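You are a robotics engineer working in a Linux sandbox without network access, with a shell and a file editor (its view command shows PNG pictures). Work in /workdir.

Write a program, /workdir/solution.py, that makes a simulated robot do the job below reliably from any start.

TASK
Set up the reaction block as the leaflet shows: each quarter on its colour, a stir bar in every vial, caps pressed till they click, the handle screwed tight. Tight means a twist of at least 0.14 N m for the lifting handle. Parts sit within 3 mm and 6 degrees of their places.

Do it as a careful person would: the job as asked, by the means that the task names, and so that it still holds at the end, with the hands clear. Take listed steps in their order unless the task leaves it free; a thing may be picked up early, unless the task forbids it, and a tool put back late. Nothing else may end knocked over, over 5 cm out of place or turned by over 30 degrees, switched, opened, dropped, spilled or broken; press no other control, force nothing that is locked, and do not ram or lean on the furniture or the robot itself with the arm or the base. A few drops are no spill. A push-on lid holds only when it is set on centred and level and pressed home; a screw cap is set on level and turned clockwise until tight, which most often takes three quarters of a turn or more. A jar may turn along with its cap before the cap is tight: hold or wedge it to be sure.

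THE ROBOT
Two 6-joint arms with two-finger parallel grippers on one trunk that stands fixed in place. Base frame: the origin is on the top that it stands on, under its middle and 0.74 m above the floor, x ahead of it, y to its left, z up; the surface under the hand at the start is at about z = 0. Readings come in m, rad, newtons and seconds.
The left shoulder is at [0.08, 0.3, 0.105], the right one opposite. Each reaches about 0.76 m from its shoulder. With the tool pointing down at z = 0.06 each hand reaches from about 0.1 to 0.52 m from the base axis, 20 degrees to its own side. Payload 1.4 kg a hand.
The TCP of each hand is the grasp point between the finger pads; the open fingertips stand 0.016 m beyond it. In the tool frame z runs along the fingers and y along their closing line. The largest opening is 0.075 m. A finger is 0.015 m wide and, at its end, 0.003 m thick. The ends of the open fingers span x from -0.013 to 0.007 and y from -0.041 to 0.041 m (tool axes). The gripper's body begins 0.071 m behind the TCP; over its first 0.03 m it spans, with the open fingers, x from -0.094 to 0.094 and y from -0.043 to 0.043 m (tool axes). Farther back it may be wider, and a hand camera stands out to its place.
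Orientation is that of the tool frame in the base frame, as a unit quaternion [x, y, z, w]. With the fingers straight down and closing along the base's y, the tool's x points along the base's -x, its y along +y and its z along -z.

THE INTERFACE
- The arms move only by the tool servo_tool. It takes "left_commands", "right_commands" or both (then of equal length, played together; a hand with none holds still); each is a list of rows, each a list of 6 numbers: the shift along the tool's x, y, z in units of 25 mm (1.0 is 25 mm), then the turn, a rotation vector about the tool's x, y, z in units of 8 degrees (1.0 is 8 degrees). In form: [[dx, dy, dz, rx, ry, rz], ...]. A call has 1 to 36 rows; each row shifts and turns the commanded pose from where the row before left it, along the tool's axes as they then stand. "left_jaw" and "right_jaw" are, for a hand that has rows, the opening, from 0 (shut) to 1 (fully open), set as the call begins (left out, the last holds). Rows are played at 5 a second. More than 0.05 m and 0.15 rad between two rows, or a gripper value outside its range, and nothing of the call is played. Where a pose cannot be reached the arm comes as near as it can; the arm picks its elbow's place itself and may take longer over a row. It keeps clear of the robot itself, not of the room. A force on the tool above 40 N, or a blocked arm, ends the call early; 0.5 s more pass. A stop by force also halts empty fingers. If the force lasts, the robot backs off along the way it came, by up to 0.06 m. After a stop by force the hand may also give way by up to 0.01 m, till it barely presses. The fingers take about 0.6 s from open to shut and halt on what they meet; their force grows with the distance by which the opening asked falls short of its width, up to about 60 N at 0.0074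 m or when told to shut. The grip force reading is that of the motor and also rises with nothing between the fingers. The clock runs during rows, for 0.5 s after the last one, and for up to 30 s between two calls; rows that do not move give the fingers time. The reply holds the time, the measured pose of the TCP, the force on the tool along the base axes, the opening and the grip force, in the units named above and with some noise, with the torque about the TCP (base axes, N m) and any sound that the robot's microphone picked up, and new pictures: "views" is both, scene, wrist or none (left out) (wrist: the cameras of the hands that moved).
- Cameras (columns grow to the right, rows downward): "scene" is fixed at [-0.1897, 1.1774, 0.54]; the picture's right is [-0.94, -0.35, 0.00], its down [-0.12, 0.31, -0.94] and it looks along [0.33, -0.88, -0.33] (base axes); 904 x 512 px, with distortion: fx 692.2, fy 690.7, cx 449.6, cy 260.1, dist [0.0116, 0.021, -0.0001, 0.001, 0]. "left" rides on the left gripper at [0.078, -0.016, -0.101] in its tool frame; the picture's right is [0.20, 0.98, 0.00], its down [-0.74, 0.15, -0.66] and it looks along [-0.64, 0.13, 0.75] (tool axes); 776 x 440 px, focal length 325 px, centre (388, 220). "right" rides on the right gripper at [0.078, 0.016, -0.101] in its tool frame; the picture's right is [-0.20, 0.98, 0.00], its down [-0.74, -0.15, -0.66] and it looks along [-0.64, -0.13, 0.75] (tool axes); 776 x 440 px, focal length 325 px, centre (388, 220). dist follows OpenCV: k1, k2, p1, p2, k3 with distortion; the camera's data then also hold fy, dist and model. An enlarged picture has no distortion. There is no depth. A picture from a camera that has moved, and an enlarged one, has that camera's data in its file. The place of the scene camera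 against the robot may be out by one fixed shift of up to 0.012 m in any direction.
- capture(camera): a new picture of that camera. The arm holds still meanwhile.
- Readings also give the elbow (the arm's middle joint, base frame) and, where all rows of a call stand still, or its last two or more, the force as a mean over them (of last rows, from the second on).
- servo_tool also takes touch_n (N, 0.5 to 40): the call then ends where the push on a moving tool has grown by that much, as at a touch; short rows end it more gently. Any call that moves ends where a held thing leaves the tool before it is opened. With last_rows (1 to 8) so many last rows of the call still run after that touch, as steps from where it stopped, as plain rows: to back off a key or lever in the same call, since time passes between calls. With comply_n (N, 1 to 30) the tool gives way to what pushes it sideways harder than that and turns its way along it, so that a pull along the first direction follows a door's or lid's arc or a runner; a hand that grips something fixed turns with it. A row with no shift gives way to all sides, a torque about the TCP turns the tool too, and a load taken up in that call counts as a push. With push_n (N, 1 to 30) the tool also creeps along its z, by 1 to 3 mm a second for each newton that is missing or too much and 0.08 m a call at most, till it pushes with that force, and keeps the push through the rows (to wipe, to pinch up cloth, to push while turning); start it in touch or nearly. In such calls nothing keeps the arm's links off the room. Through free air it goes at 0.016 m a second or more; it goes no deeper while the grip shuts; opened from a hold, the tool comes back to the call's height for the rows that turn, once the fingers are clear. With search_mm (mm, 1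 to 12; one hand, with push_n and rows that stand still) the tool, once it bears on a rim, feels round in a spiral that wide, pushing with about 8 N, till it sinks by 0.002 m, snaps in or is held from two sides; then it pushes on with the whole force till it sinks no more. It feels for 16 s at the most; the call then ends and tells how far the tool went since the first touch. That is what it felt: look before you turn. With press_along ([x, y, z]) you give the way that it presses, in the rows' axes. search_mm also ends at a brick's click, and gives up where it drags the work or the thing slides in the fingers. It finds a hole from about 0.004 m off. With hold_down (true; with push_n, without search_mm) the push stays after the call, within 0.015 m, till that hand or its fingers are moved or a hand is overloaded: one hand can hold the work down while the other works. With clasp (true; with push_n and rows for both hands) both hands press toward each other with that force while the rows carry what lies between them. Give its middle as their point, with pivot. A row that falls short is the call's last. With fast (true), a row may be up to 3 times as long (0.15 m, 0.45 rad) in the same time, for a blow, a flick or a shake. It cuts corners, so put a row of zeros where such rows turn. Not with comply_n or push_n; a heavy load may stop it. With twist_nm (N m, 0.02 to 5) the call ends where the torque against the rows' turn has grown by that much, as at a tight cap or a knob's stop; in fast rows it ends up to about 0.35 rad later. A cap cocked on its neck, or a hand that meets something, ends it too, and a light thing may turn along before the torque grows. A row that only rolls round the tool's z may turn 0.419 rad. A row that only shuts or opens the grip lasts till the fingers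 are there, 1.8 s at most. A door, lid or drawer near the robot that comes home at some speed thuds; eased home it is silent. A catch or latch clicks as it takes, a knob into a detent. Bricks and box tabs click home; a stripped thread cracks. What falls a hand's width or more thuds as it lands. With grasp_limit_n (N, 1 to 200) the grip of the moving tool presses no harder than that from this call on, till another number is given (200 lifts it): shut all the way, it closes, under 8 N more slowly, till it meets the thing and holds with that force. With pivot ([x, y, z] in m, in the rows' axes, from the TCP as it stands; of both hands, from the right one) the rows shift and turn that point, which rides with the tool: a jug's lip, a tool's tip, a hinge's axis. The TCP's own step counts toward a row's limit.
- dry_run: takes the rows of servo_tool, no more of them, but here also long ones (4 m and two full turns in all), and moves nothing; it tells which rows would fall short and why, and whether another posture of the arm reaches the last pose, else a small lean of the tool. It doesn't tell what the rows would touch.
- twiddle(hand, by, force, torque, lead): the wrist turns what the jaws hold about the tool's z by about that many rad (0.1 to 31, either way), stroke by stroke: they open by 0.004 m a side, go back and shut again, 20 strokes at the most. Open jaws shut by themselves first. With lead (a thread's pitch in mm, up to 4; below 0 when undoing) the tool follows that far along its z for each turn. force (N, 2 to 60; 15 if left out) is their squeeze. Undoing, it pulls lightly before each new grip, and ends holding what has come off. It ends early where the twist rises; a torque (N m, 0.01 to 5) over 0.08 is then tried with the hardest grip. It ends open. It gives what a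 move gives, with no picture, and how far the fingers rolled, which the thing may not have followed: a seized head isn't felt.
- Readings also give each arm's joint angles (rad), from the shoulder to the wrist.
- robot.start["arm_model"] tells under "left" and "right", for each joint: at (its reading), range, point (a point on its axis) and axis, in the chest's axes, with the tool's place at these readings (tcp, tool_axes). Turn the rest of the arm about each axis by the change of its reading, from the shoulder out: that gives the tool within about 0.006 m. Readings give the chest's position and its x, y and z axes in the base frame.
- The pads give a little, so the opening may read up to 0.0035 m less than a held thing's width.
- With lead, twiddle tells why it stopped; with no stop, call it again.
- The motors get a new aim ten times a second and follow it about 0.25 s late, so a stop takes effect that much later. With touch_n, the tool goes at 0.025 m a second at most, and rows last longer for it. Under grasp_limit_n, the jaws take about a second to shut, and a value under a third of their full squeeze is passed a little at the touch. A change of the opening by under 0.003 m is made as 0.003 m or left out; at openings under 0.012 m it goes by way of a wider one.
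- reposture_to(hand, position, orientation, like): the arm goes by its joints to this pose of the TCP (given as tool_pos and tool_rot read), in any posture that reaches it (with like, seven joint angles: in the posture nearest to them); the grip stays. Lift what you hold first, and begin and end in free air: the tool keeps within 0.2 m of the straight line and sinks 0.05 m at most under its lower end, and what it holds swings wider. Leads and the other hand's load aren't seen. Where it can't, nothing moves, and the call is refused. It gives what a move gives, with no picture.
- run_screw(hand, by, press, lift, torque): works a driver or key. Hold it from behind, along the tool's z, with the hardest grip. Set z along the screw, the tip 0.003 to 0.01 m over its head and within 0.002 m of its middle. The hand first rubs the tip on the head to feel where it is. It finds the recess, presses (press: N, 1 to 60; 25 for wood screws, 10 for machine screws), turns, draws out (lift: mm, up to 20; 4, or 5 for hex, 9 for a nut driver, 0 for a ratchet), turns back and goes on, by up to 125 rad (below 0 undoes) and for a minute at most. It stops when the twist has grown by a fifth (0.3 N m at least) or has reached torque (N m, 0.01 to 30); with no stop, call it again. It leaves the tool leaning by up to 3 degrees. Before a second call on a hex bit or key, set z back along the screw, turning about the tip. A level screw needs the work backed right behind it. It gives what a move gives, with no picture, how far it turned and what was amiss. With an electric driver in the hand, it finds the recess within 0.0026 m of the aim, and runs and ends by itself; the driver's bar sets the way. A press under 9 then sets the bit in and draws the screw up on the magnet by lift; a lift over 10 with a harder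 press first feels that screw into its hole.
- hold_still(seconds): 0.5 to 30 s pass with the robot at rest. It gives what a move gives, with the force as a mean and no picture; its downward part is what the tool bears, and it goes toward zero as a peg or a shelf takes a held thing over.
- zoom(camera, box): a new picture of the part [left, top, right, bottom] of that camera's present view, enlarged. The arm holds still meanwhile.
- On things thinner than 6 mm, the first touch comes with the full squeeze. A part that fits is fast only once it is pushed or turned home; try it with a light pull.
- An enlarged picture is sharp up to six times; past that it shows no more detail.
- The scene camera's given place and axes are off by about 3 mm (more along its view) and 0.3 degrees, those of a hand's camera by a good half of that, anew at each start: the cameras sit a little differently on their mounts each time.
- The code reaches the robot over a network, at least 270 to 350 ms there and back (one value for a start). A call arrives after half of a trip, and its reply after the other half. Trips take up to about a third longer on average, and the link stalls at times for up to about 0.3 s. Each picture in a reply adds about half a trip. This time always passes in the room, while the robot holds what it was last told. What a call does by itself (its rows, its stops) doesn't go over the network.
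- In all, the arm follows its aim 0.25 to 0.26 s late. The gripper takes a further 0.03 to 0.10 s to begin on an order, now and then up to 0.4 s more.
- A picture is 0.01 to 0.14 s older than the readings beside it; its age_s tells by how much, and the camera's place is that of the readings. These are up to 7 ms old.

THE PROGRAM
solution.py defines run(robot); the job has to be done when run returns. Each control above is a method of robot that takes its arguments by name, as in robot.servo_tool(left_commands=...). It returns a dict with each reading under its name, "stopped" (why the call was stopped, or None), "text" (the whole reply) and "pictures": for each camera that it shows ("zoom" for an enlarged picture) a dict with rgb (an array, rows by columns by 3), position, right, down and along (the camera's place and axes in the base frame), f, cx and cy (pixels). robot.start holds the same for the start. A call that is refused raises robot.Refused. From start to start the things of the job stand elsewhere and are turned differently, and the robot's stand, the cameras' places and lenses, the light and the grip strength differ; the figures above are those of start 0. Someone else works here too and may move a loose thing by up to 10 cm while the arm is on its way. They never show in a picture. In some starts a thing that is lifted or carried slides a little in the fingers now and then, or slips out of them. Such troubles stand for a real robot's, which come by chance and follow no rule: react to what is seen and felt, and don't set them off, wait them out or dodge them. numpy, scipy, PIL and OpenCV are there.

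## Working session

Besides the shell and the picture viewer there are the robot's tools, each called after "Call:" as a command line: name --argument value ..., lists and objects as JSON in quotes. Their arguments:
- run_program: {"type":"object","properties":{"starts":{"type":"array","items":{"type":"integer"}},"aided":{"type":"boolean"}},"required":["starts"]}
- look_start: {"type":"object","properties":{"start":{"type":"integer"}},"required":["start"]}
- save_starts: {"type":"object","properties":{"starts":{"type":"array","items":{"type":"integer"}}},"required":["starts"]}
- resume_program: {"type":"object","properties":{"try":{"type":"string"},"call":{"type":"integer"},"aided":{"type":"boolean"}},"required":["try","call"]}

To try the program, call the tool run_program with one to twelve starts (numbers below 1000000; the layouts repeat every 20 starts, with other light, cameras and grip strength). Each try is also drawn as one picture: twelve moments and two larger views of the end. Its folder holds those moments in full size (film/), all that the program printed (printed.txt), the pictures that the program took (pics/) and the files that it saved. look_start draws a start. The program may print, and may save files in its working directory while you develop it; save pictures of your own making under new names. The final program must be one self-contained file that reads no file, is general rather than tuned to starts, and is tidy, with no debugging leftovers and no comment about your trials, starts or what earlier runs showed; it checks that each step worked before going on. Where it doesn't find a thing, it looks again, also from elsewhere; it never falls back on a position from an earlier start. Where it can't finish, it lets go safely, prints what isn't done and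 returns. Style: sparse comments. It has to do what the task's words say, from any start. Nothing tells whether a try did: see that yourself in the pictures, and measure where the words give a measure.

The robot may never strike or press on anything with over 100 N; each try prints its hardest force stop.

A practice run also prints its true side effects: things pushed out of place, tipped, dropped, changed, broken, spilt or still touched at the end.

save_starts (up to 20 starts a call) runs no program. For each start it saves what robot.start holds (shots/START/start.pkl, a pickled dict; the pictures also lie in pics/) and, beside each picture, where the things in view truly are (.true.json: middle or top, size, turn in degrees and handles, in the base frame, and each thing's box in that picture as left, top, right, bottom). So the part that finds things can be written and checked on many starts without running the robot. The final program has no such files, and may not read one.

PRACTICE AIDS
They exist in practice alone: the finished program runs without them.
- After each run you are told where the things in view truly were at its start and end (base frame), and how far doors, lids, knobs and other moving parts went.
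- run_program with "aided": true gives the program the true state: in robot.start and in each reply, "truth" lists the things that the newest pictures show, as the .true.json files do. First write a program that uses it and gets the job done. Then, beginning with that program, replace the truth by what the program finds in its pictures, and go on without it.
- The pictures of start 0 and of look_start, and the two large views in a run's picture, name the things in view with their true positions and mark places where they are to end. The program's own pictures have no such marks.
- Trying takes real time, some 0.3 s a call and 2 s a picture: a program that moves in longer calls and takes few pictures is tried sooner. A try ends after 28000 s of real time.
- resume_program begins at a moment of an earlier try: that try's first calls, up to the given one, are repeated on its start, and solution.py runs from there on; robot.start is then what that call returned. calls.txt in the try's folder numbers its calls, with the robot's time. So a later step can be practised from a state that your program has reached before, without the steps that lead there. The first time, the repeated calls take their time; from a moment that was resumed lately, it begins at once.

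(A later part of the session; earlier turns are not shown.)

```bash
cd /workdir && cat src/g_find.py src/i_plan.py 
```

```text
def outlines(view, paint):
    mask = np.uint8((likeness(view.smooth, paint) > 0.5) & view.free)
    return [c[:, 0].astype(float) for c in cv2.findContours(mask, cv2.RETR_EXTERNAL, cv2.CHAIN_APPROX_NONE)[0] if len(c) >= 16]


def find_dots(view):
    """The holder's pose from three or four of its colour dots, with their places in its frame and in the picture."""
    options = []
    for paint, angle in QUADRANT.items():
        options.append([None])
        for outline in outlines(view, paint):
            P = np.float32(view.at_height(outline, FLOOR)[:, :2])
            centre, r = cv2.minEnclosingCircle(P)
            if 0.009 < r < 0.02 and cv2.contourArea(P) > 0.45 * np.pi * r * r:
                options[-1].append((0.036 * np.exp(1j * (angle + np.pi / 4)), complex(*centre)))
    best = (0.009, None)
    for dots in itertools.product(*options):
        if sum(d is not None for d in dots) >= 3:
            own, seen = np.array([d for d in dots if d]).T
            spin, centre = np.polyfit(own, seen, 1)
            error = abs(own * spin + centre - seen).max() + 0.003 * (4 - len(own))
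            if error < best[0] and 0.72 < abs(spin) < 1.35:
                own, seen = (np.c_[z.real, z.imag, [FLOOR] * len(z)] for z in (own, seen))
                best = error, (pose([centre.real, centre.imag, 0], about(2, np.angle(spin))), own, view.pixel(seen))
    return best[1]


def measure_camera(view, stirrer):
    """Places the view's camera against the holder, however far it was off. Tells whether that worked."""
    found = find_dots(view)
    if found is None:
        return False
    P, start = put(stirrer.T, found[1]), view.cam

    def misfit(x):
        view.place(nudged(start, x))
        return np.r_[(view.pixel(P) - found[2]).ravel() / (0.004 * view.f), x / np.repeat([0.02, 0.07], 3)]

    view.place(nudged(start, least_squares(misfit, np.zeros(6), x_scale=0.01).x))
    for reach in (0.004, 0.0015):
        adjust([view], [stirrer], reach=reach, loose=(0.02, 0.1))
    return stirrer.match > 0.55 and stirrer.points > 80


def tones(rgb):
    """Lightness, warmth and greenness, on scales on which a change of light is a mere shift."""
    logs = np.log(np.asarray(rgb, np.float32) + 6)
    return logs @ np.array([[0.3, 1, -0.5], [0.5, 0, 1], [0.2, -1, -0.5]], np.float32)


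def paint_map(view, paint):
    if paint in HUES:
        return likeness(view.smooth, paint)
    light, warmth, green = np.moveaxis(tones(view.smooth), -1, 0)
    tint = abs(warmth) + abs(green)
    usual = np.median(light[view.free])
    if paint == "black":
        return ramp(light - usual, -0.45, -0.85) * ramp(tint, 0.45, 0.3)
    pale = light - 1.2 * tint
    k = int(view.f * (0.06 if paint == "label" else 0.17)) | 1
    return ramp(cv2.morphologyEx(pale, cv2.MORPH_TOPHAT, np.ones((k, k), np.uint8)), 0.1, 0.4) * ramp(tint, 0.3, 0.18)


def hulls(part):
    if isinstance(part.shape, Stirrer):
        bodies = [grid((-0.125, 0.081), (-0.08, 0.08), (0, 0.045)), barrel(0.07, [EZ * 0.05, EZ * RIM])]
    elif isinstance(part.shape, Ring):
        P = np.stack([spots(r, z, 16) for r in (Ring.inner, Ring.outer + 0.001) for z in (0, Ring.height)], 1)
        bodies = np.concatenate([P, np.roll(P, 1, 0)], 1)
    else:
        bodies = [skin(part.shape)]
    return [put(part.T, P) for P in bodies]


def floor_map(view, parts):
    """The pixels that neither the hand nor one of these parts takes up."""
    return view.free & ~view.cover(P for part in parts for P in hulls(part))


def sight(view, known, paint):
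    """Where a paint may be looked for, where it is seen, and what speaks against a part's border."""
    floor, like = floor_map(view, known), paint_map(view, paint)
    if paint == "orange":
        floor |= (like > 0.5) & floor_map(view, [p for p in known if p.shape.paint == paint])
    return view, floor, like, like + 3 * ramp(hsv(view.smooth)[..., 1], 0.45, 0.6) if paint == "label" else like


def shown(view, P):
    uv = view.pixel(P)
    return np.flatnonzero((norm(P - view.eye) < 0.5) & view.inside(uv, -0.06 * view.f))


def paint_scores(shape, poses, sights, quick=False):
    inner, outer = shape.stencil()
    inner, sums = inner[::max(1, len(inner) // 4)] if quick else inner, np.zeros((4, len(poses)))
    for view, floor, like, against in sights:
        i = shown(view, put(poses, shape.middle[None])[:, 0])
        weight = (0.25 / norm(poses[i, :3, 3] - view.eye)) ** 2
        uv = view.pixel(put(poses[i], inner))
        ok = view.inside(uv) & view.pick(floor, uv)
        sums[:2, i] += weight * [(view.pick(like, uv) * ok).mean(1), ok.mean(1)]
        if not quick:
            uv, low = (view.pixel(put(poses[i], outer - EZ * z)) for z in (0, shape.drop))
            ok = view.inside(uv) & view.inside(low) & view.pick(floor, uv) & view.pick(floor, low)
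            sums[2:, i] += weight * [(np.minimum(view.pick(against, uv), view.pick(against, low)) * ok).mean(1), ok.mean(1)]
    return (sums[0] / (sums[1] + 0.15) - (0 if quick else (sums[2] + 0.1) / (sums[3] + 0.2)))


def glass_map(view, floor):
    """Glass is a little greener than any blend of table, board and paper. Strong colours tell nothing."""
    light, warmth, green = np.moveaxis(tones(cv2.GaussianBlur(np.float32(view.smooth), (0, 0), view.f / 270)), -1, 0)
    green = green - 0.14 * warmth + 0.014 * light
    plain = floor & (abs(warmth) < 0.5) & (light > 3.7)
    green -= np.median(green[plain]) if plain.any() else 0
    plain &= (green > -0.035) & (green < 0.075)
    coarse = np.uint8(np.where(plain, green, 0)[::4, ::4] * 1000 + 100.5)
    usual = cv2.resize(cv2.medianBlur(coarse, int(view.f / 12) | 1), light.shape[::-1]) / np.float32(1000) - 0.1
    known = cv2.erode(np.uint8(plain), np.ones((5, 5)))
    return np.stack([ramp(green - usual, 0.003, 0.018) * known, known, light], -1)


VIAL_BODY = np.vstack([heading(np.array([-0.6, 0, 0.6])) * 0.012 + EZ * z for z in (0.008, 0.016, 0.024, 0.032, 0.056)])
VIAL_BESIDE = np.vstack([grid([0], (-0.018, 0.018), (0.006, 0.018, 0.03, 0.044, 0.056)), grid([-0.015], (-0.006, 0.006), [0.068]),
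                         grid([0.015], (-0.006, 0.006), [-0.006])])
VIAL_BAND = np.vstack([heading(np.array([-0.6, 0, 0.6])) * 0.0132 + EZ * z for z in (0.044, 0.033, 0.055)])


def vial_scores(shape, poses, sights, quick=False):
    sums = np.zeros((6, len(poses)))
    for view, glass in sights:
        i = shown(view, put(poses, shape.middle[None])[:, 0])
        way, axis = unit(view.eye - poses[i, :3, 3]), poses[i, :3, 2]
        side = unit(np.cross(axis, way))
        facing = pose(poses[i, :3, 3], np.stack([np.cross(side, axis), side, axis], -1))
        steep = (way * axis).sum(1)
        flipped = facing @ pose(R=about(2, np.pi * (steep < 0)))
        weight = (0.25 / norm(poses[i, :3, 3] - view.eye)) ** 2 * ramp(abs(steep), 1, 0.8)

        def read(frames, P):
            uv = view.pixel(put(frames, P))
            return view.pick(glass, uv) * view.inside(uv)[..., None]

        sums[:2, i] += weight * read(facing, VIAL_BODY[[4, 10]] if quick else VIAL_BODY)[..., :2].mean(1).T
        if not quick:
            sums[2:4, i] += weight * read(flipped, VIAL_BESIDE)[..., :2].mean(1).T
            band = read(facing, VIAL_BAND).reshape(-1, 3, 3, 3)
            step = band[:, :1, :, 2] - band[:, 1:, :, 2]
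            weight = weight * band[..., 1].mean((1, 2)) ** 2 
            sums[4:, i] += weight * [np.clip(step.min(1) * 5, -0.5, 1).mean(1), np.ones(len(i))]
    return sums[0] / (sums[1] + 0.4) - sums[2] / (sums[3] + 0.1) + 0.4 * sums[4] / (sums[5] + 0.3)


def find_leaflet(views, stirrer):
    """The longest straight border between the table and something paler behind the stirrer."""
    P = grid(np.arange(0.08, 0.4, 0.003) + stirrer.T[0, 3], np.arange(-0.62, 0.62, 0.006), [0])
    sums = np.zeros((2, len(P)), np.float32)
    for view in views:
        floor = floor_map(view, [stirrer])
        near, far = view.pixel(P - EX * 0.007), view.pixel(P + [0.004, 0, 0.006])
        ok = view.open_at(near) & view.open_at(far) & view.pick(floor, near) & (norm(P - view.eye) < 0.5)
        step = tones(view.pick(view.smooth, far[ok])) - tones(view.pick(view.smooth, near[ok]))
        sums[:, ok] += [ramp(step[:, 1], -0.04, -0.12) * ramp(step[:, 0], -0.15, 0), np.ones(len(step))]
    rows = len(np.unique(P[:, 0]))
    border, best = (sums[0] / (sums[1] + 0.3)).reshape(rows, -1), (0.25, None)
    for slope in np.arange(-0.2, 0.21, 0.015):
        kernel = np.zeros((41, 71), np.float32)
        kernel[np.round(20 - 2 * slope * np.arange(-35, 36)).astype(int), np.arange(71)] = 1 / 71
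        score = cv2.filter2D(border, -1, kernel, borderType=cv2.BORDER_CONSTANT).ravel()
        if score.max() > best[0]:
            best = score.max(), Part(Leaflet(), pose(P[score.argmax()], about(2, slope)))
    return best[1]


def level_map(views, known):
    """For each cell of the floor grid: how far round it table or board is bare, and its height."""
    sums = np.zeros((3, len(FLOOR_GRID)))
    for view in views:
        i = shown(view, FLOOR_GRID)
        uv = view.pixel(FLOOR_GRID[i] + 0.003 * EZ)
        light, warmth, green = np.moveaxis(tones(view.smooth), -1, 0)
        usual = cv2.medianBlur(np.uint8(light * 40), int(view.f / 12) | 1) / 40
        rough = (abs(light - usual) > 0.22) | (abs(warmth) > 0.55) | (abs(green) > 0.12) | (light < 3.4)
        weight = (view.inside(uv) & view.pick(floor_map(view, known), uv)) * (0.25 / norm(FLOOR_GRID[i] - view.eye)) ** 4
        sums[:, i] += weight * [view.pick(warmth, uv), view.pick(rough, uv), np.ones(len(i))]
    sheet = lambda a: a.reshape(len(np.unique(FLOOR_GRID[:, 0])), -1)
    away = lambda cells: cv2.distanceTransform(np.pad(np.uint8(~sheet(cells)), 1), cv2.DIST_L2, 5)[1:-1, 1:-1].ravel() * 0.004
    seen, (warmth, rough) = sums[2] > 0.02, sums[:2] / (sums[2] + 1e-9)
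    barred = (seen & (rough > 0.4)) | (away(seen) > 0.035)
    warm = warmth > np.percentile(warmth[seen & ~barred], [12, 80]).mean()
    warm = away(seen & warm) < away(seen & ~warm)
    table, board = away(barred | ~warm), away(barred | warm)
    return np.maximum(table, board), 0.006 * (board > table)


def peaks(poses, scores, shape, least, most):
    ends = put(poses, shape.middle + np.outer((-1, 1), EX) * (0.02 if isinstance(shape, Quarter) else 0))
    out = []
    while len(out) < most and len(scores) and scores.max() > least:
        k = scores.argmax()
        out.append((scores[k], poses[k]))
        scores = np.where(norm(ends - ends[k]).max(1) < np.clip(shape.bound, 0.016, 0.022 if shape.opaque else 0.03), -9, scores)
    return out


def guesses(shape, views, known, places):
    """Likely poses of such a part, with its middle over one of the places."""
    turned = lambda poses, turns: (poses[:, None] @ turns).reshape(-1, 4, 4)
    if isinstance(shape, Vial):
        sights = [(v, glass_map(v, floor_map(v, known))) for v in views]
        low = places[vial_scores(shape, pose(places - 0.006 * EZ - 0.01 * EX), sights, True) > 0.2]
        sets = pose(places), turned(pose(low), spins(12) @ pose([-0.02, 0, 0.011], about(1, np.pi / 2)))
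        sets = [poses[vial_scores(shape, poses, sights, True) > 0.15] for poses in sets]
        return [peak for poses in sets for peak in peaks(poses, vial_scores(shape, poses, sights), shape, 0.22, 7)]
    sights = [sight(v, known, shape.paint) for v in views]
    poses = pose(places + EZ * (0.012 if isinstance(shape, Bar) else 0))
    poses = poses[paint_scores(shape, poses, sights, True) > 0.2]
    if not shape.symmetric:
        poses = turned(poses, spins(20, 180) if isinstance(shape, Bar) else spins(6))
    return peaks(poses, paint_scores(shape, poses, sights), shape, 0.2, 2 * shape.count + (3 if isinstance(shape, Quarter) else 1))


def refine(part, views, known, reach=0.004):
    """Fits the part to the nearest views that show it, and leaves these as they were."""
    middle = put(part.T, part.shape.middle)
    views = sorted((v for v in views if v.open_at(v.pixel(middle))), key=lambda v: norm(v.eye - middle) / v.f)[:4]
    cameras = [v.cam for v in views]
    adjust(views, [part], [p for p in known if norm(p.T[:3, 3] - middle) < 0.25], reach, (0.001, 0.2 * DEG))
    for view, cam in zip(views, cameras):
        view.place(cam)


def overlap(a, b):
    return a.shape.distance(put(inv(a.T) @ b.T, skin(b.shape))).min() < -0.003 or norm(a.middle - b.middle) < 0.012


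def detect(shape, views, known, places):
    """Parts of that shape that the views show, the surest first."""
    found, kept = [], []
    for score, T in guesses(shape, views, known, places):
        part = Part(shape, T)
        refine(part, views, known)
        part.score = score + part.match
        found.append(part)
    for part in sorted(found, key=lambda p: -p.score):
        if part.match > 0.42 and part.score > shape.least and not any(overlap(other, part) for other in kept + known):
            kept.append(part)
    return kept


HOVER, RELAY = 0.04, 2.0
PAD = np.array([[FINGER_EDGE, -0.01], [FINGER_EDGE, 0.016], [-0.005, 0.016], [-0.027, -0.01]])
PAD = np.vstack([np.linspace(a, b, 40) for a, b in zip(PAD, PAD[1:])])


class Grip:
    """The tool's pose in a part's frame. Early is how far above its seat the part has to be let go."""

    def __init__(self, point, closing, tilt, pad, width, slack, cost, early=0.0, straight_up=False):
        R = about(2, closing - np.pi / 2) @ about(1, -tilt) @ np.diag([-1.0, 1, -1])
        self.T = pose(point - R @ [pad[0], 0, pad[1]], R)
        self.width, self.opening, self.early = width, width + 2 * slack, early
        self.cost = cost + 0.3 * min(abs(tilt / (30 * DEG)), 2.3) ** 2
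        self.back = EZ if straight_up else -R[:, 2]


def round_grip(low, tilt, width, slack, cost=0.0, early=0.0):
    """Across the part's axis, with the pads reaching down to the height low."""
    pad = 0.001 + 0.005 * np.clip(tilt / (25 * DEG), -1, 1), 0.016 - 0.01 * ramp(abs(tilt), 30 * DEG, 70 * DEG)
    return Grip(EZ * low, np.pi / 2, tilt, pad, width, slack, cost, early)


def wall_grip(way, flip, tilt, inner, outer, top, depth, slack, cost=0.0, early=0.0):
    """From above, with one finger in a round hole and the other outside its wall."""
    R = about(2, tilt)[:2, :2]
    across, down = (PAD @ R.T).T
    across = across[down > down.max() - depth]
    inner = np.sqrt(inner ** 2 - np.ptp(across) ** 2 / 4)
    pad = np.array([(across.min() + across.max()) / 2, down.max() - depth]) @ R
    return Grip(heading(np.array(way)) * (inner + outer) / 2 + EZ * top, way + flip * np.pi, tilt, pad, outer - inner, slack, cost, early, True)


@functools.lru_cache(None)
def grips(shape):
    tilts = lambda low, high: np.arange(low, high + 1, 7.5) * DEG
    if isinstance(shape, Ring):
        return [wall_grip(0.0, flip, t, shape.inner, shape.outer, shape.height, 0.015, 0.008, early=0.007) for flip in (0, 1) for t in tilts(0, 45)]
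    if isinstance(shape, Quarter):
        return [wall_grip(way * DEG, flip, t, shape.bore, 0.024, shape.height, 0.015, 0.005, ramp(t, 15 * DEG, 0), 0 if way else 0.007)
                for way in (0, 135, -135) for flip in (0, 1) for t in tilts(0, 45)]
    if isinstance(shape, Handle):
        return [round_grip(0.054, t, 0.0265, 0.008) for t in tilts(-30, 90)]
    if isinstance(shape, Probe):
        return [round_grip(0.077, t, 0.013, 0.008) for t in tilts(-30, 90)]
    if isinstance(shape, Vial):
        standing = [round_grip(low, t, 0.026, 0.007, cost, max(0.0, 0.035 - low))
                    for low, cost in ((0.044, 0.15), (0.035, 0), (0.024, 0.8)) for t in tilts(-45, 60)]
        return standing + [Grip(EZ * 0.038, np.pi / 2, t, (0.001, reach), 0.026, 0.007, cost)
                           for reach, cost in ((0.006, -0.5), (0.012, 0)) for t in np.r_[tilts(52.5, 135), -tilts(45, 135)]]
    if isinstance(shape, Cap):
        return [round_grip(0.0025, t, 0.0338, 0.006, 0.4 * (t / (20 * DEG) - 0.5) ** 2) for t in tilts(-37.5, 60)]
    return [Grip(-EZ * depth, np.pi / 2, t, (0.001 + 0.004 * np.clip(t / (25 * DEG), -1, 1), 0.016), 0.018, 0.005, cost)
            for depth, cost in ((0.0045, 0), (0.0022, 0.4)) for t in tilts(-37.5, 45)]


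def alike(shape, T):
    """All poses in which the part looks the same as at T."""
    if not shape.symmetric:
        return T @ spins(180 if isinstance(shape, Bar) else 360)
    if T[2, 2] > 0.5:
        return T @ spins(10)
    side = unit(np.cross(T[:3, 2], EZ))
    rolls = np.array([-30, -20, -10, 0, 10, 20, 30]) * DEG
    return pose(T[:3, 3], np.c_[np.cross(side, T[:3, 2]), side, T[:3, 2]]) @ pose(R=about(2, np.r_[rolls, rolls + np.pi]))


def underside(shape, T):
    low = put(T, skin(shape))[:, 2].min()
    return low - 0.008 if isinstance(shape, Bar) and low > 0.008 else low


class Station:
    """Where a part is taken or left: poses that are all as good, and how far it must rise to be free of the place."""

    def __init__(self, shape, poses, rise=0.03, final=False, skip=()):
        self.poses, self.rise, self.final, self.skip = poses, rise, final, skip
        self.floor = 0.0 if final else underside(shape, poses[0])


def rate(room, arm, part, station, options):
    """For each grip, the cost of its best use at the station, and the part's pose for that."""
    G, back = np.array([g.T for g in options]), np.array([g.back for g in options])
    opening, width, early = np.array([(g.opening, g.width, g.early * station.final) for g in options]).T
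    tools = shifted(station.poses[:, None] @ G, early[:, None] * EZ)
    back = back @ np.swapaxes(station.poses[:, :3, :3], 1, 2)
    up = np.broadcast_to((station.rise - early)[:, None] * EZ, back.shape)
    q = np.array([inverse(arm.base, shifted(tools, d)) for d in (0, back * HOVER / 2, back * HOVER, up / 2, up)])
    free = arm.leeway(q).min(0)
    tips = tools[..., 2, 3] - abs(tools[..., 2, 1]) * (opening / 2 + 0.003) + (tools[..., 2, [0, 2]] @ PAD[::13].T).min(-1)
    cost = ramp(free, 0.25, 0) ** 2 + 0.25 * abs(q[0, ..., 4]) + 0.1 * abs(q[0, ..., 5]) + 0.3 * ramp(q[2, ..., 2], 1.2, 0.75)
    cost[(free < 0) | (tips < station.floor + 0.0003) | (tools[..., 2, 2] > -0.25)] = np.inf
    cost[cost > np.sort(cost, 0)[min(13, len(cost) - 1)]] = np.inf
    clear = np.where(np.isfinite(cost), FAR, 0)
    for rows, gaps in (([0], opening), ([1, 2], opening), ([3, 4], width)):
        i, k = np.nonzero(clear > 0.001)
        if len(i):
            here = room.clearance(arm, q[rows][:, i, k], gaps[k], skip=(part, *station.skip), floor=station.floor - 0.012)
            low = room.lowest(arm, q[0, i, k], gaps[k]) - station.floor if rows == [0] else 1
            clear[i, k] = np.minimum(clear[i, k], here.min(0)) * (low > 0)
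    cost += np.where(clear > 0.001, 2 * ramp(clear, 0.012, 0) ** 2, np.inf)
    return cost.min(0), station.poses[cost.argmin(0)]


class Move:
    """One arm takes the part with one grip, at the pose seen as source, and leaves it at the station."""

    def __init__(self, cost, arm, grip, source, station):
        self.cost, self.arm, self.grip, self.source, self.station = cost, arm, grip, source, station


def rests(shape, spots, lying):
    """Stations at which a part can be left on the way."""
    if lying:
        poses = [pose(p) @ S @ pose([-shape.height / 2, 0, shape.outer], about(1, np.pi / 2)) for p in spots[:2] for S in spins(45)]
    elif shape.symmetric:
        poses = pose(spots)
    else:
        turns = spins(30, 180) @ pose(EZ * Bar.thick) if isinstance(shape, Bar) else spins(20)
        poses = [pose(p) @ S for p in spots[:3] for S in turns]
    return [Station(shape, alike(shape, T)) for T in poses]


def plan(room, parts, goal):
    """The first move of the cheapest way to bring one of the parts to the goal, if need be by putting it down between."""
    shape = parts[0].shape
    options = grips(shape)
    own = np.tile([g.cost for g in options], 2)

    def costs(part, station):
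        cost, poses = zip(*(rate(room, arm, part, station, options) for arm in room.arms))
        return np.concatenate(cost), np.concatenate(poses)

    takes = []
    for part in parts:
        cost, poses = costs(part, Station(shape, alike(shape, part.T), 0.036))
        takes.append((part, cost + own + part.shunned(room.arms, options, poses), poses))
    onward = [(costs(None, goal)[0], goal)]

    def best():
        total, part, k, poses, station = min((((cost + rest).min(), part, (cost + rest).argmin(), poses, station)
                                              for part, cost, poses in takes for rest, station in onward), key=lambda c: c[0])
        return part, Move(total, room.arms[k // len(options)], options[k % len(options)], poses[k], station)

    for lying in (False, True)[:1 + any(p.T[2, 2] < 0.5 for p in parts)]:
        if best()[1].cost < RELAY + 1 + 2 * lying * RELAY:
            break
        stops = [(costs(parts[0] if len(parts) == 1 else None, s)[0], s) for s in rests(shape, room.free_spots(parts), lying)]
        for _ in range(2):
            onward += [(cost + RELAY + min((cost + own + rest).min() for rest, _ in onward), s) for cost, s in stops]
    return best()


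def quadrant(colour):
    return pose(R=about(2, QUADRANT[colour] + np.pi / 4)) @ pose([PITCH_CIRCLE, 0, FLOOR])


class Seat:
    """Where a part belongs on the one below it, and how far above that the two first meet."""

    def __init__(self, shape, below, T, entry):
        self.shape, self.below, self.local, self.entry, self.part = shape, below, T, entry, None

    @property
    def T(self):
        T = self.below.part.T @ self.local
        return pose(T[:3, 3]) if isinstance(self.shape, (Bar, Probe, Vial)) else T

    def station(self):
        poses = self.T @ spins(10) if isinstance(self.shape, Bar) else alike(self.shape, self.T)
        return Station(self.shape, poses, max(self.entry, 0.034 * isinstance(self.shape, Quarter)) + 0.006, True,
                       [self.below.part] * isinstance(self.below.shape, Vial))


def leaflet_steps(stirrer):
    holder = Seat(stirrer.shape, None, None, 0)
    holder.part, vial, bar, cap, foot = stirrer, Vial(), Bar(), Cap(), Quarter.height - Quarter.depth
    quarters = [Seat(Quarter(colour), holder, quadrant(colour), RIM - FLOOR) for colour in QUADRANT]
    vials = [Seat(vial, below, pose(foot * EZ), Quarter.depth) for below in quarters]
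    return {"insulating ring": [Seat(Ring(), holder, pose(PLATE * EZ), RIM - PLATE)],
            "quarters": quarters,
            "lifting handle": [Seat(Handle(), holder, pose(POST * EZ), STUD - POST)],
            "vials": vials,
            "stir bars": [Seat(bar, below, pose((Vial.height + 0.0065) * EZ), 0.0) for below in vials],
            "caps": [Seat(cap, below, pose((Vial.height - 0.0095) * EZ), 0.0095) for below in vials],
            "temperature probe": [Seat(Probe(), quarters[3], pose([*Quarter.socket, foot]), Quarter.depth)]}


def hardest(room, seats):
    """The seat that would be hardest to get at once the others are taken."""
    def cost(seat):
        room.fixtures, fixtures = room.fixtures + [Part(s.shape, s.T) for s in seats if s is not seat], room.fixtures
        options, station = grips(seat.shape), seat.station()
        costs = [(rate(room, arm, None, station, options)[0] + [g.cost for g in options]).min() for arm in room.arms]
        room.fixtures = fixtures
        return min(costs[0] + RELAY * (side < 0), costs[1] + RELAY * (side > 0))

    side = sum(p.T[1, 3] for p in room.parts if type(p.shape) is type(seats[0].shape) and not p.seat)
    return seats[0] if len(seats) == 1 else max(seats, key=cost)
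```

Call:
run_program --starts '[0,2,7,3,5,9]' --aided true

```text
start 0: the program ran to its end; ended at 675 s after 291 calls; force stops 0; side effects: none; picture: runs/012_start0/film.png
truly, at the start (base frame, m): round stirrer middle [0.219, 0.023, 0.059], turned -89.0 degrees; insulating ring middle [0.378, 0.38, 0.019], turned 174.0 degrees; red quarter block middle [0.366, 0.207, 0.023], turned -11.0 degrees; glass vial middle [0.391, -0.124, 0.037], turned -117.0 degrees; yellow quarter block middle [0.186, 0.416, 0.023], turned -96.0 degrees; glass vial middle [0.199, -0.431, 0.031], turned -9.0 degrees; green quarter block middle [0.19, 0.19, 0.023], turned -90.0 degrees; glass vial middle [0.291, -0.43, 0.031], turned 143.0 degrees; blue quarter block middle [0.243, 0.304, 0.023], turned -95.0 degrees; glass vial middle [0.232, -0.351, 0.037], turned -89.0 degrees; temperature probe middle [0.264, 0.159, 0.056], turned -90.0 degrees; vial cap middle [0.224, -0.166, 0.012], turned 123.0 degrees; vial cap middle [0.135, -0.245, 0.011], turned -152.0 degrees; lifting handle middle [0.265, 0.23, 0.043], turned -90.0 degrees; block board middle [0.27, 0.28, 0.018], turned -90.0 degrees; vial board middle [0.27, -0.24, 0.007], turned -90.0 degrees
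truly, at the end (base frame, m): round stirrer middle [0.219, 0.023, 0.059], turned -89.0 degrees; insulating ring middle [0.378, 0.38, 0.019], turned 174.0 degrees; red quarter block middle [0.273, -0.008, 0.089], turned -89.0 degrees; glass vial middle [0.391, -0.124, 0.037], turned -117.0 degrees; short stir bar middle [0.272, -0.005, 0.084], turned -130.0 degrees; yellow quarter block middle [0.186, 0.416, 0.023], turned -96.0 degrees; glass vial middle [0.199, -0.431, 0.031], turned -9.0 degrees; short stir bar middle [0.185, -0.205, 0.018], turned -90.0 degrees; green quarter block middle [0.19, 0.19, 0.023], turned -90.0 degrees; glass vial middle [0.267, -0.003, 0.108], turned -154.0 degrees; short stir bar middle [0.185, -0.275, 0.018], turned -90.0 degrees; blue quarter block middle [0.243, 0.304, 0.023], turned -95.0 degrees; short stir bar middle [0.185, -0.345, 0.018], turned -90.0 degrees; temperature probe middle [0.25, -0.028, 0.127], turned -112.0 degrees; vial cap middle [0.24, -0.097, 0.012], turned -141.0 degrees; vial cap middle [0.267, -0.003, 0.137], turned 113.0 degrees

start 2: the program ran to its end; ended at 471 s after 254 calls; force stops 0; side effects: none; picture: runs/012_start2/film.png
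truly, at the start (base frame, m): round stirrer middle [0.316, 0.126, 0.059], turned -95.0 degrees; insulating ring middle [0.472, 0.501, 0.019], turned 93.0 degrees; red quarter block middle [0.44, 0.31, 0.023], turned -59.0 degrees; glass vial middle [0.496, -0.034, 0.037], turned 28.0 degrees; short stir bar middle [0.285, -0.035, 0.018], turned -90.0 degrees; yellow quarter block middle [0.247, 0.504, 0.023], turned 71.0 degrees; glass vial middle [0.397, -0.249, 0.037], turned 140.0 degrees; short stir bar middle [0.285, -0.105, 0.018], turned -90.0 degrees; green quarter block middle [0.29, 0.29, 0.023], turned -90.0 degrees; glass vial middle [0.365, -0.329, 0.031], turned 0.0 degrees; short stir bar middle [0.285, -0.175, 0.018], turned -90.0 degrees; blue quarter block middle [0.285, 0.385, 0.023], turned -90.0 degrees; glass vial middle [0.479, -0.324, 0.031], turned 72.0 degrees; short stir bar middle [0.285, -0.245, 0.018], turned -90.0 degrees; temperature probe middle [0.364, 0.259, 0.056], turned -90.0 degrees; vial cap middle [0.357, -0.002, 0.012], turned -107.0 degrees
truly, at the end (base frame, m): round stirrer middle [0.316, 0.126, 0.059], turned -95.0 degrees; insulating ring middle [0.472, 0.501, 0.019], turned 93.0 degrees; red quarter block middle [0.368, 0.09, 0.089], turned -95.0 degrees; glass vial middle [0.363, 0.096, 0.108], turned 27.0 degrees; short stir bar middle [0.364, 0.094, 0.084], turned -148.0 degrees; yellow quarter block middle [0.247, 0.504, 0.023], turned 71.0 degrees; glass vial middle [0.397, -0.249, 0.037], turned 140.0 degrees; short stir bar middle [0.285, -0.105, 0.018], turned -90.0 degrees; green quarter block middle [0.29, 0.29, 0.023], turned -90.0 degrees; glass vial middle [0.365, -0.329, 0.031], turned 0.0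 degrees; short stir bar middle [0.285, -0.175, 0.018], turned -90.0 degrees; blue quarter block middle [0.285, 0.385, 0.023], turned -90.0 degrees; glass vial middle [0.479, -0.324, 0.031], turned 72.0 degrees; short stir bar middle [0.285, -0.245, 0.018], turned -90.0 degrees; temperature probe middle [0.344, 0.073, 0.127], turned -119.0 degrees; vial cap middle [0.357, -0.002, 0.012], turned -107.0 degrees

start 7: the program ran to its end; ended at 656 s after 280 calls; force stops 0; side effects: none; picture: runs/012_start7/film.png
truly, at the start (base frame, m): round stirrer middle [0.31, 0.121, 0.059], turned -98.0 degrees; insulating ring middle [0.463, 0.47, 0.02], turned 156.0 degrees; red quarter block middle [0.45, 0.303, 0.023], turned 52.0 degrees; glass vial middle [0.445, -0.034, 0.037], turned -90.0 degrees; short stir bar middle [0.275, -0.034, 0.018], turned -90.0 degrees; yellow quarter block middle [0.242, 0.499, 0.023], turned 166.0 degrees; glass vial middle [0.404, -0.128, 0.037], turned -169.0 degrees; short stir bar middle [0.276, -0.104, 0.018], turned -90.0 degrees; green quarter block middle [0.29, 0.29, 0.023], turned -90.0 degrees; glass vial middle [0.448, -0.317, 0.031], turned 3.0 degrees; blue quarter block middle [0.248, 0.387, 0.023], turned -145.0 degrees; glass vial middle [0.358, -0.152, 0.037], turned 78.0 degrees; temperature probe middle [0.364, 0.259, 0.056], turned -90.0 degrees; vial cap middle [0.372, -0.021, 0.012], turned 34.0 degrees; vial cap middle [0.48, -0.165, 0.012], turned 50.0 degrees; vial cap middle [0.337, -0.281, 0.012], turned -22.0 degrees
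truly, at the end (base frame, m): round stirrer middle [0.31, 0.121, 0.059], turned -98.0 degrees; insulating ring middle [0.463, 0.47, 0.02], turned 156.0 degrees; red quarter block middle [0.359, 0.083, 0.089], turned -98.0 degrees; glass vial middle [0.354, 0.088, 0.108], turned -4.0 degrees; short stir bar middle [0.355, 0.084, 0.084], turned 14.0 degrees; yellow quarter block middle [0.242, 0.499, 0.023], turned 166.0 degrees; glass vial middle [0.404, -0.128, 0.037], turned -169.0 degrees; short stir bar middle [0.276, -0.104, 0.018], turned -90.0 degrees; green quarter block middle [0.29, 0.29, 0.023], turned -90.0 degrees; glass vial middle [0.448, -0.317, 0.031], turned 3.0 degrees; short stir bar middle [0.276, -0.174, 0.018], turned -90.0 degrees; blue quarter block middle [0.248, 0.387, 0.023], turned -145.0 degrees; glass vial middle [0.358, -0.152, 0.037], turned 78.0 degrees; short stir bar middle [0.276, -0.244, 0.018], turned -90.0 degrees; temperature probe middle [0.334, 0.067, 0.127], turned -130.0 degrees; vial cap middle [0.354, 0.088, 0.137], turned -7.0 degrees

start 3: the program ran to its end; ended at 765 s after 394 calls; force stops 0; side effects: none; picture: runs/012_start3/film.png
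truly, at the start (base frame, m): round stirrer middle [0.267, 0.069, 0.059], turned -91.0 degrees; insulating ring middle [0.38, 0.422, 0.02], turned -23.0 degrees; red quarter block middle [0.4, 0.25, 0.023], turned -90.0 degrees; glass vial middle [0.144, -0.072, 0.013], turned 95.0 degrees; short stir bar middle [0.236, -0.079, 0.018], turned -91.0 degrees; yellow quarter block middle [0.235, 0.43, 0.023], turned -90.0 degrees; glass vial middle [0.281, -0.324, 0.037], turned 167.0 degrees; short stir bar middle [0.234, -0.149, 0.018], turned -91.0 degrees; green quarter block middle [0.24, 0.24, 0.023], turned -90.0 degrees; glass vial middle [0.429, -0.375, 0.013], turned 1.0 degrees; blue quarter block middle [0.235, 0.335, 0.023], turned -90.0 degrees; glass vial middle [0.307, -0.138, 0.037], turned 18.0 degrees; short stir bar middle [0.231, -0.289, 0.018], turned -91.0 degrees; temperature probe middle [0.314, 0.209, 0.056], turned -90.0 degrees; vial cap middle [0.347, -0.073, 0.012], turned 50.0 degrees; vial cap middle [0.267, -0.275, 0.012], turned 78.0 degrees
truly, at the end (base frame, m): round stirrer middle [0.193, 0.09, 0.059], turned -86.0 degrees; insulating ring middle [0.38, 0.422, 0.02], turned -23.0 degrees; red quarter block middle [0.248, 0.062, 0.089], turned -86.0 degrees; glass vial middle [0.144, -0.072, 0.013], turned 95.0 degrees; yellow quarter block middle [0.235, 0.43, 0.023], turned -90.0 degrees; glass vial middle [0.281, -0.324, 0.037], turned 167.0 degrees; short stir bar middle [0.234, -0.151, 0.018], turned -88.0 degrees; green quarter block middle [0.24, 0.24, 0.023], turned -90.0 degrees; glass vial middle [0.429, -0.375, 0.013], turned 1.0 degrees; short stir bar middle [0.233, -0.219, 0.018], turned -91.0 degrees; blue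 quarter block middle [0.235, 0.335, 0.023], turned -90.0 degrees; glass vial middle [0.242, 0.068, 0.108], turned 109.0 degrees; short stir bar middle [0.231, -0.289, 0.018], turned -91.0 degrees; temperature probe middle [0.228, 0.039, 0.127], turned -133.0 degrees; vial cap middle [0.244, -0.127, 0.023], turned -118.0 degrees; vial cap middle [0.267, -0.275, 0.012], turned 78.0 degrees

start 5: the program ran to its end; ended at 666 s after 308 calls; force stops 0; side effects: none; picture: runs/012_start5/film.png
truly, at the start (base frame, m): round stirrer middle [0.326, 0.02, 0.059], turned -90.0 degrees; insulating ring middle [0.492, 0.364, 0.02], turned 111.0 degrees; red quarter block middle [0.448, 0.209, 0.023], turned -89.0 degrees; glass vial middle [0.541, -0.236, 0.013], turned 99.0 degrees; yellow quarter block middle [0.249, 0.412, 0.023], turned -168.0 degrees; glass vial middle [0.341, -0.275, 0.037], turned -146.0 degrees; short stir bar middle [0.285, -0.205, 0.018], turned -90.0 degrees; green quarter block middle [0.246, 0.185, 0.023], turned -137.0 degrees; glass vial middle [0.386, -0.432, 0.031], turned -1.0 degrees; short stir bar middle [0.285, -0.275, 0.018], turned -90.0 degrees; blue quarter block middle [0.256, 0.308, 0.023], turned 34.0 degrees; glass vial middle [0.253, -0.288, 0.037], turned 102.0 degrees; short stir bar middle [0.285, -0.345, 0.018], turned -90.0 degrees; temperature probe middle [0.363, 0.167, 0.056], turned -89.0 degrees; vial cap middle [0.357, -0.093, 0.012], turned 83.0 degrees; vial cap middle [0.245, -0.2, 0.012], turned 96.0 degrees
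truly, at the end (base frame, m): round stirrer middle [0.325, 0.02, 0.059], turned -90.0 degrees; insulating ring middle [0.492, 0.364, 0.02], turned 111.0 degrees; red quarter block middle [0.379, -0.011, 0.089], turned -90.0 degrees; glass vial middle [0.541, -0.236, 0.013], turned 99.0 degrees; yellow quarter block middle [0.249, 0.412, 0.023], turned -168.0 degrees; glass vial middle [0.374, -0.006, 0.108], turned -134.0 degrees; short stir bar middle [0.285, -0.205, 0.018], turned -90.0 degrees; green quarter block middle [0.246, 0.186, 0.023], turned -137.0 degrees; glass vial middle [0.386, -0.432, 0.031], turned -1.0 degrees; short stir bar middle [0.285, -0.275, 0.018], turned -90.0 degrees; blue quarter block middle [0.256, 0.308, 0.023], turned 34.0 degrees; glass vial middle [0.253, -0.288, 0.037], turned 102.0 degrees; short stir bar middle [0.285, -0.345, 0.018], turned -90.0 degrees; temperature probe middle [0.355, -0.032, 0.127], turned -131.0 degrees; vial cap middle [0.357, -0.093, 0.012], turned 83.0 degrees; vial cap middle [0.357, 0.006, 0.122], turned 38.0 degrees

start 9: the program ran to its end; ended at 665 s after 300 calls; force stops 0; side effects: none; picture: runs/012_start9/film.png
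truly, at the start (base frame, m): round stirrer middle [0.326, 0.12, 0.059], turned -90.0 degrees; insulating ring middle [0.475, 0.436, 0.02], turned 89.0 degrees; red quarter block middle [0.452, 0.296, 0.023], turned -124.0 degrees; glass vial middle [0.484, -0.046, 0.037], turned 30.0 degrees; yellow quarter block middle [0.252, 0.504, 0.023], turned 179.0 degrees; glass vial middle [0.475, -0.146, 0.037], turned 119.0 degrees; short stir bar middle [0.285, -0.105, 0.018], turned -90.0 degrees; green quarter block middle [0.236, 0.263, 0.023], turned 60.0 degrees; short stir bar middle [0.285, -0.175, 0.018], turned -90.0 degrees; blue quarter block middle [0.257, 0.41, 0.023], turned 15.0 degrees; glass vial middle [0.477, -0.213, 0.037], turned 92.0 degrees; short stir bar middle [0.285, -0.245, 0.018], turned -90.0 degrees; temperature probe middle [0.353, 0.252, 0.056], turned -87.0 degrees; vial cap middle [0.36, -0.205, 0.012], turned -56.0 degrees; vial cap middle [0.416, -0.324, 0.006], turned 177.0 degrees; vial cap middle [0.319, -0.295, 0.011], turned 70.0 degrees
truly, at the end (base frame, m): round stirrer middle [0.325, 0.12, 0.059], turned -90.0 degrees; insulating ring middle [0.475, 0.436, 0.02], turned 89.0 degrees; red quarter block middle [0.379, 0.089, 0.089], turned -90.0 degrees; glass vial middle [0.374, 0.094, 0.108], turned 103.0 degrees; short stir bar middle [0.375, 0.094, 0.084], turned 85.0 degrees; yellow quarter block middle [0.252, 0.504, 0.023], turned 179.0 degrees; glass vial middle [0.475, -0.146, 0.037], turned 119.0 degrees; short stir bar middle [0.285, -0.105, 0.018], turned -90.0 degrees; green quarter block middle [0.236, 0.263, 0.023], turned 60.0 degrees; glass vial middle [0.202, -0.258, 0.013], turned 90.0 degrees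; short stir bar middle [0.285, -0.175, 0.018], turned -90.0 degrees; blue quarter block middle [0.257, 0.41, 0.023], turned 15.0 degrees; glass vial middle [0.477, -0.213, 0.037], turned 92.0 degrees; short stir bar middle [0.285, -0.245, 0.018], turned -90.0 degrees; temperature probe middle [0.356, 0.069, 0.127], turned -118.0 degrees; vial cap middle [0.374, 0.094, 0.137], turned -108.0 degrees
```

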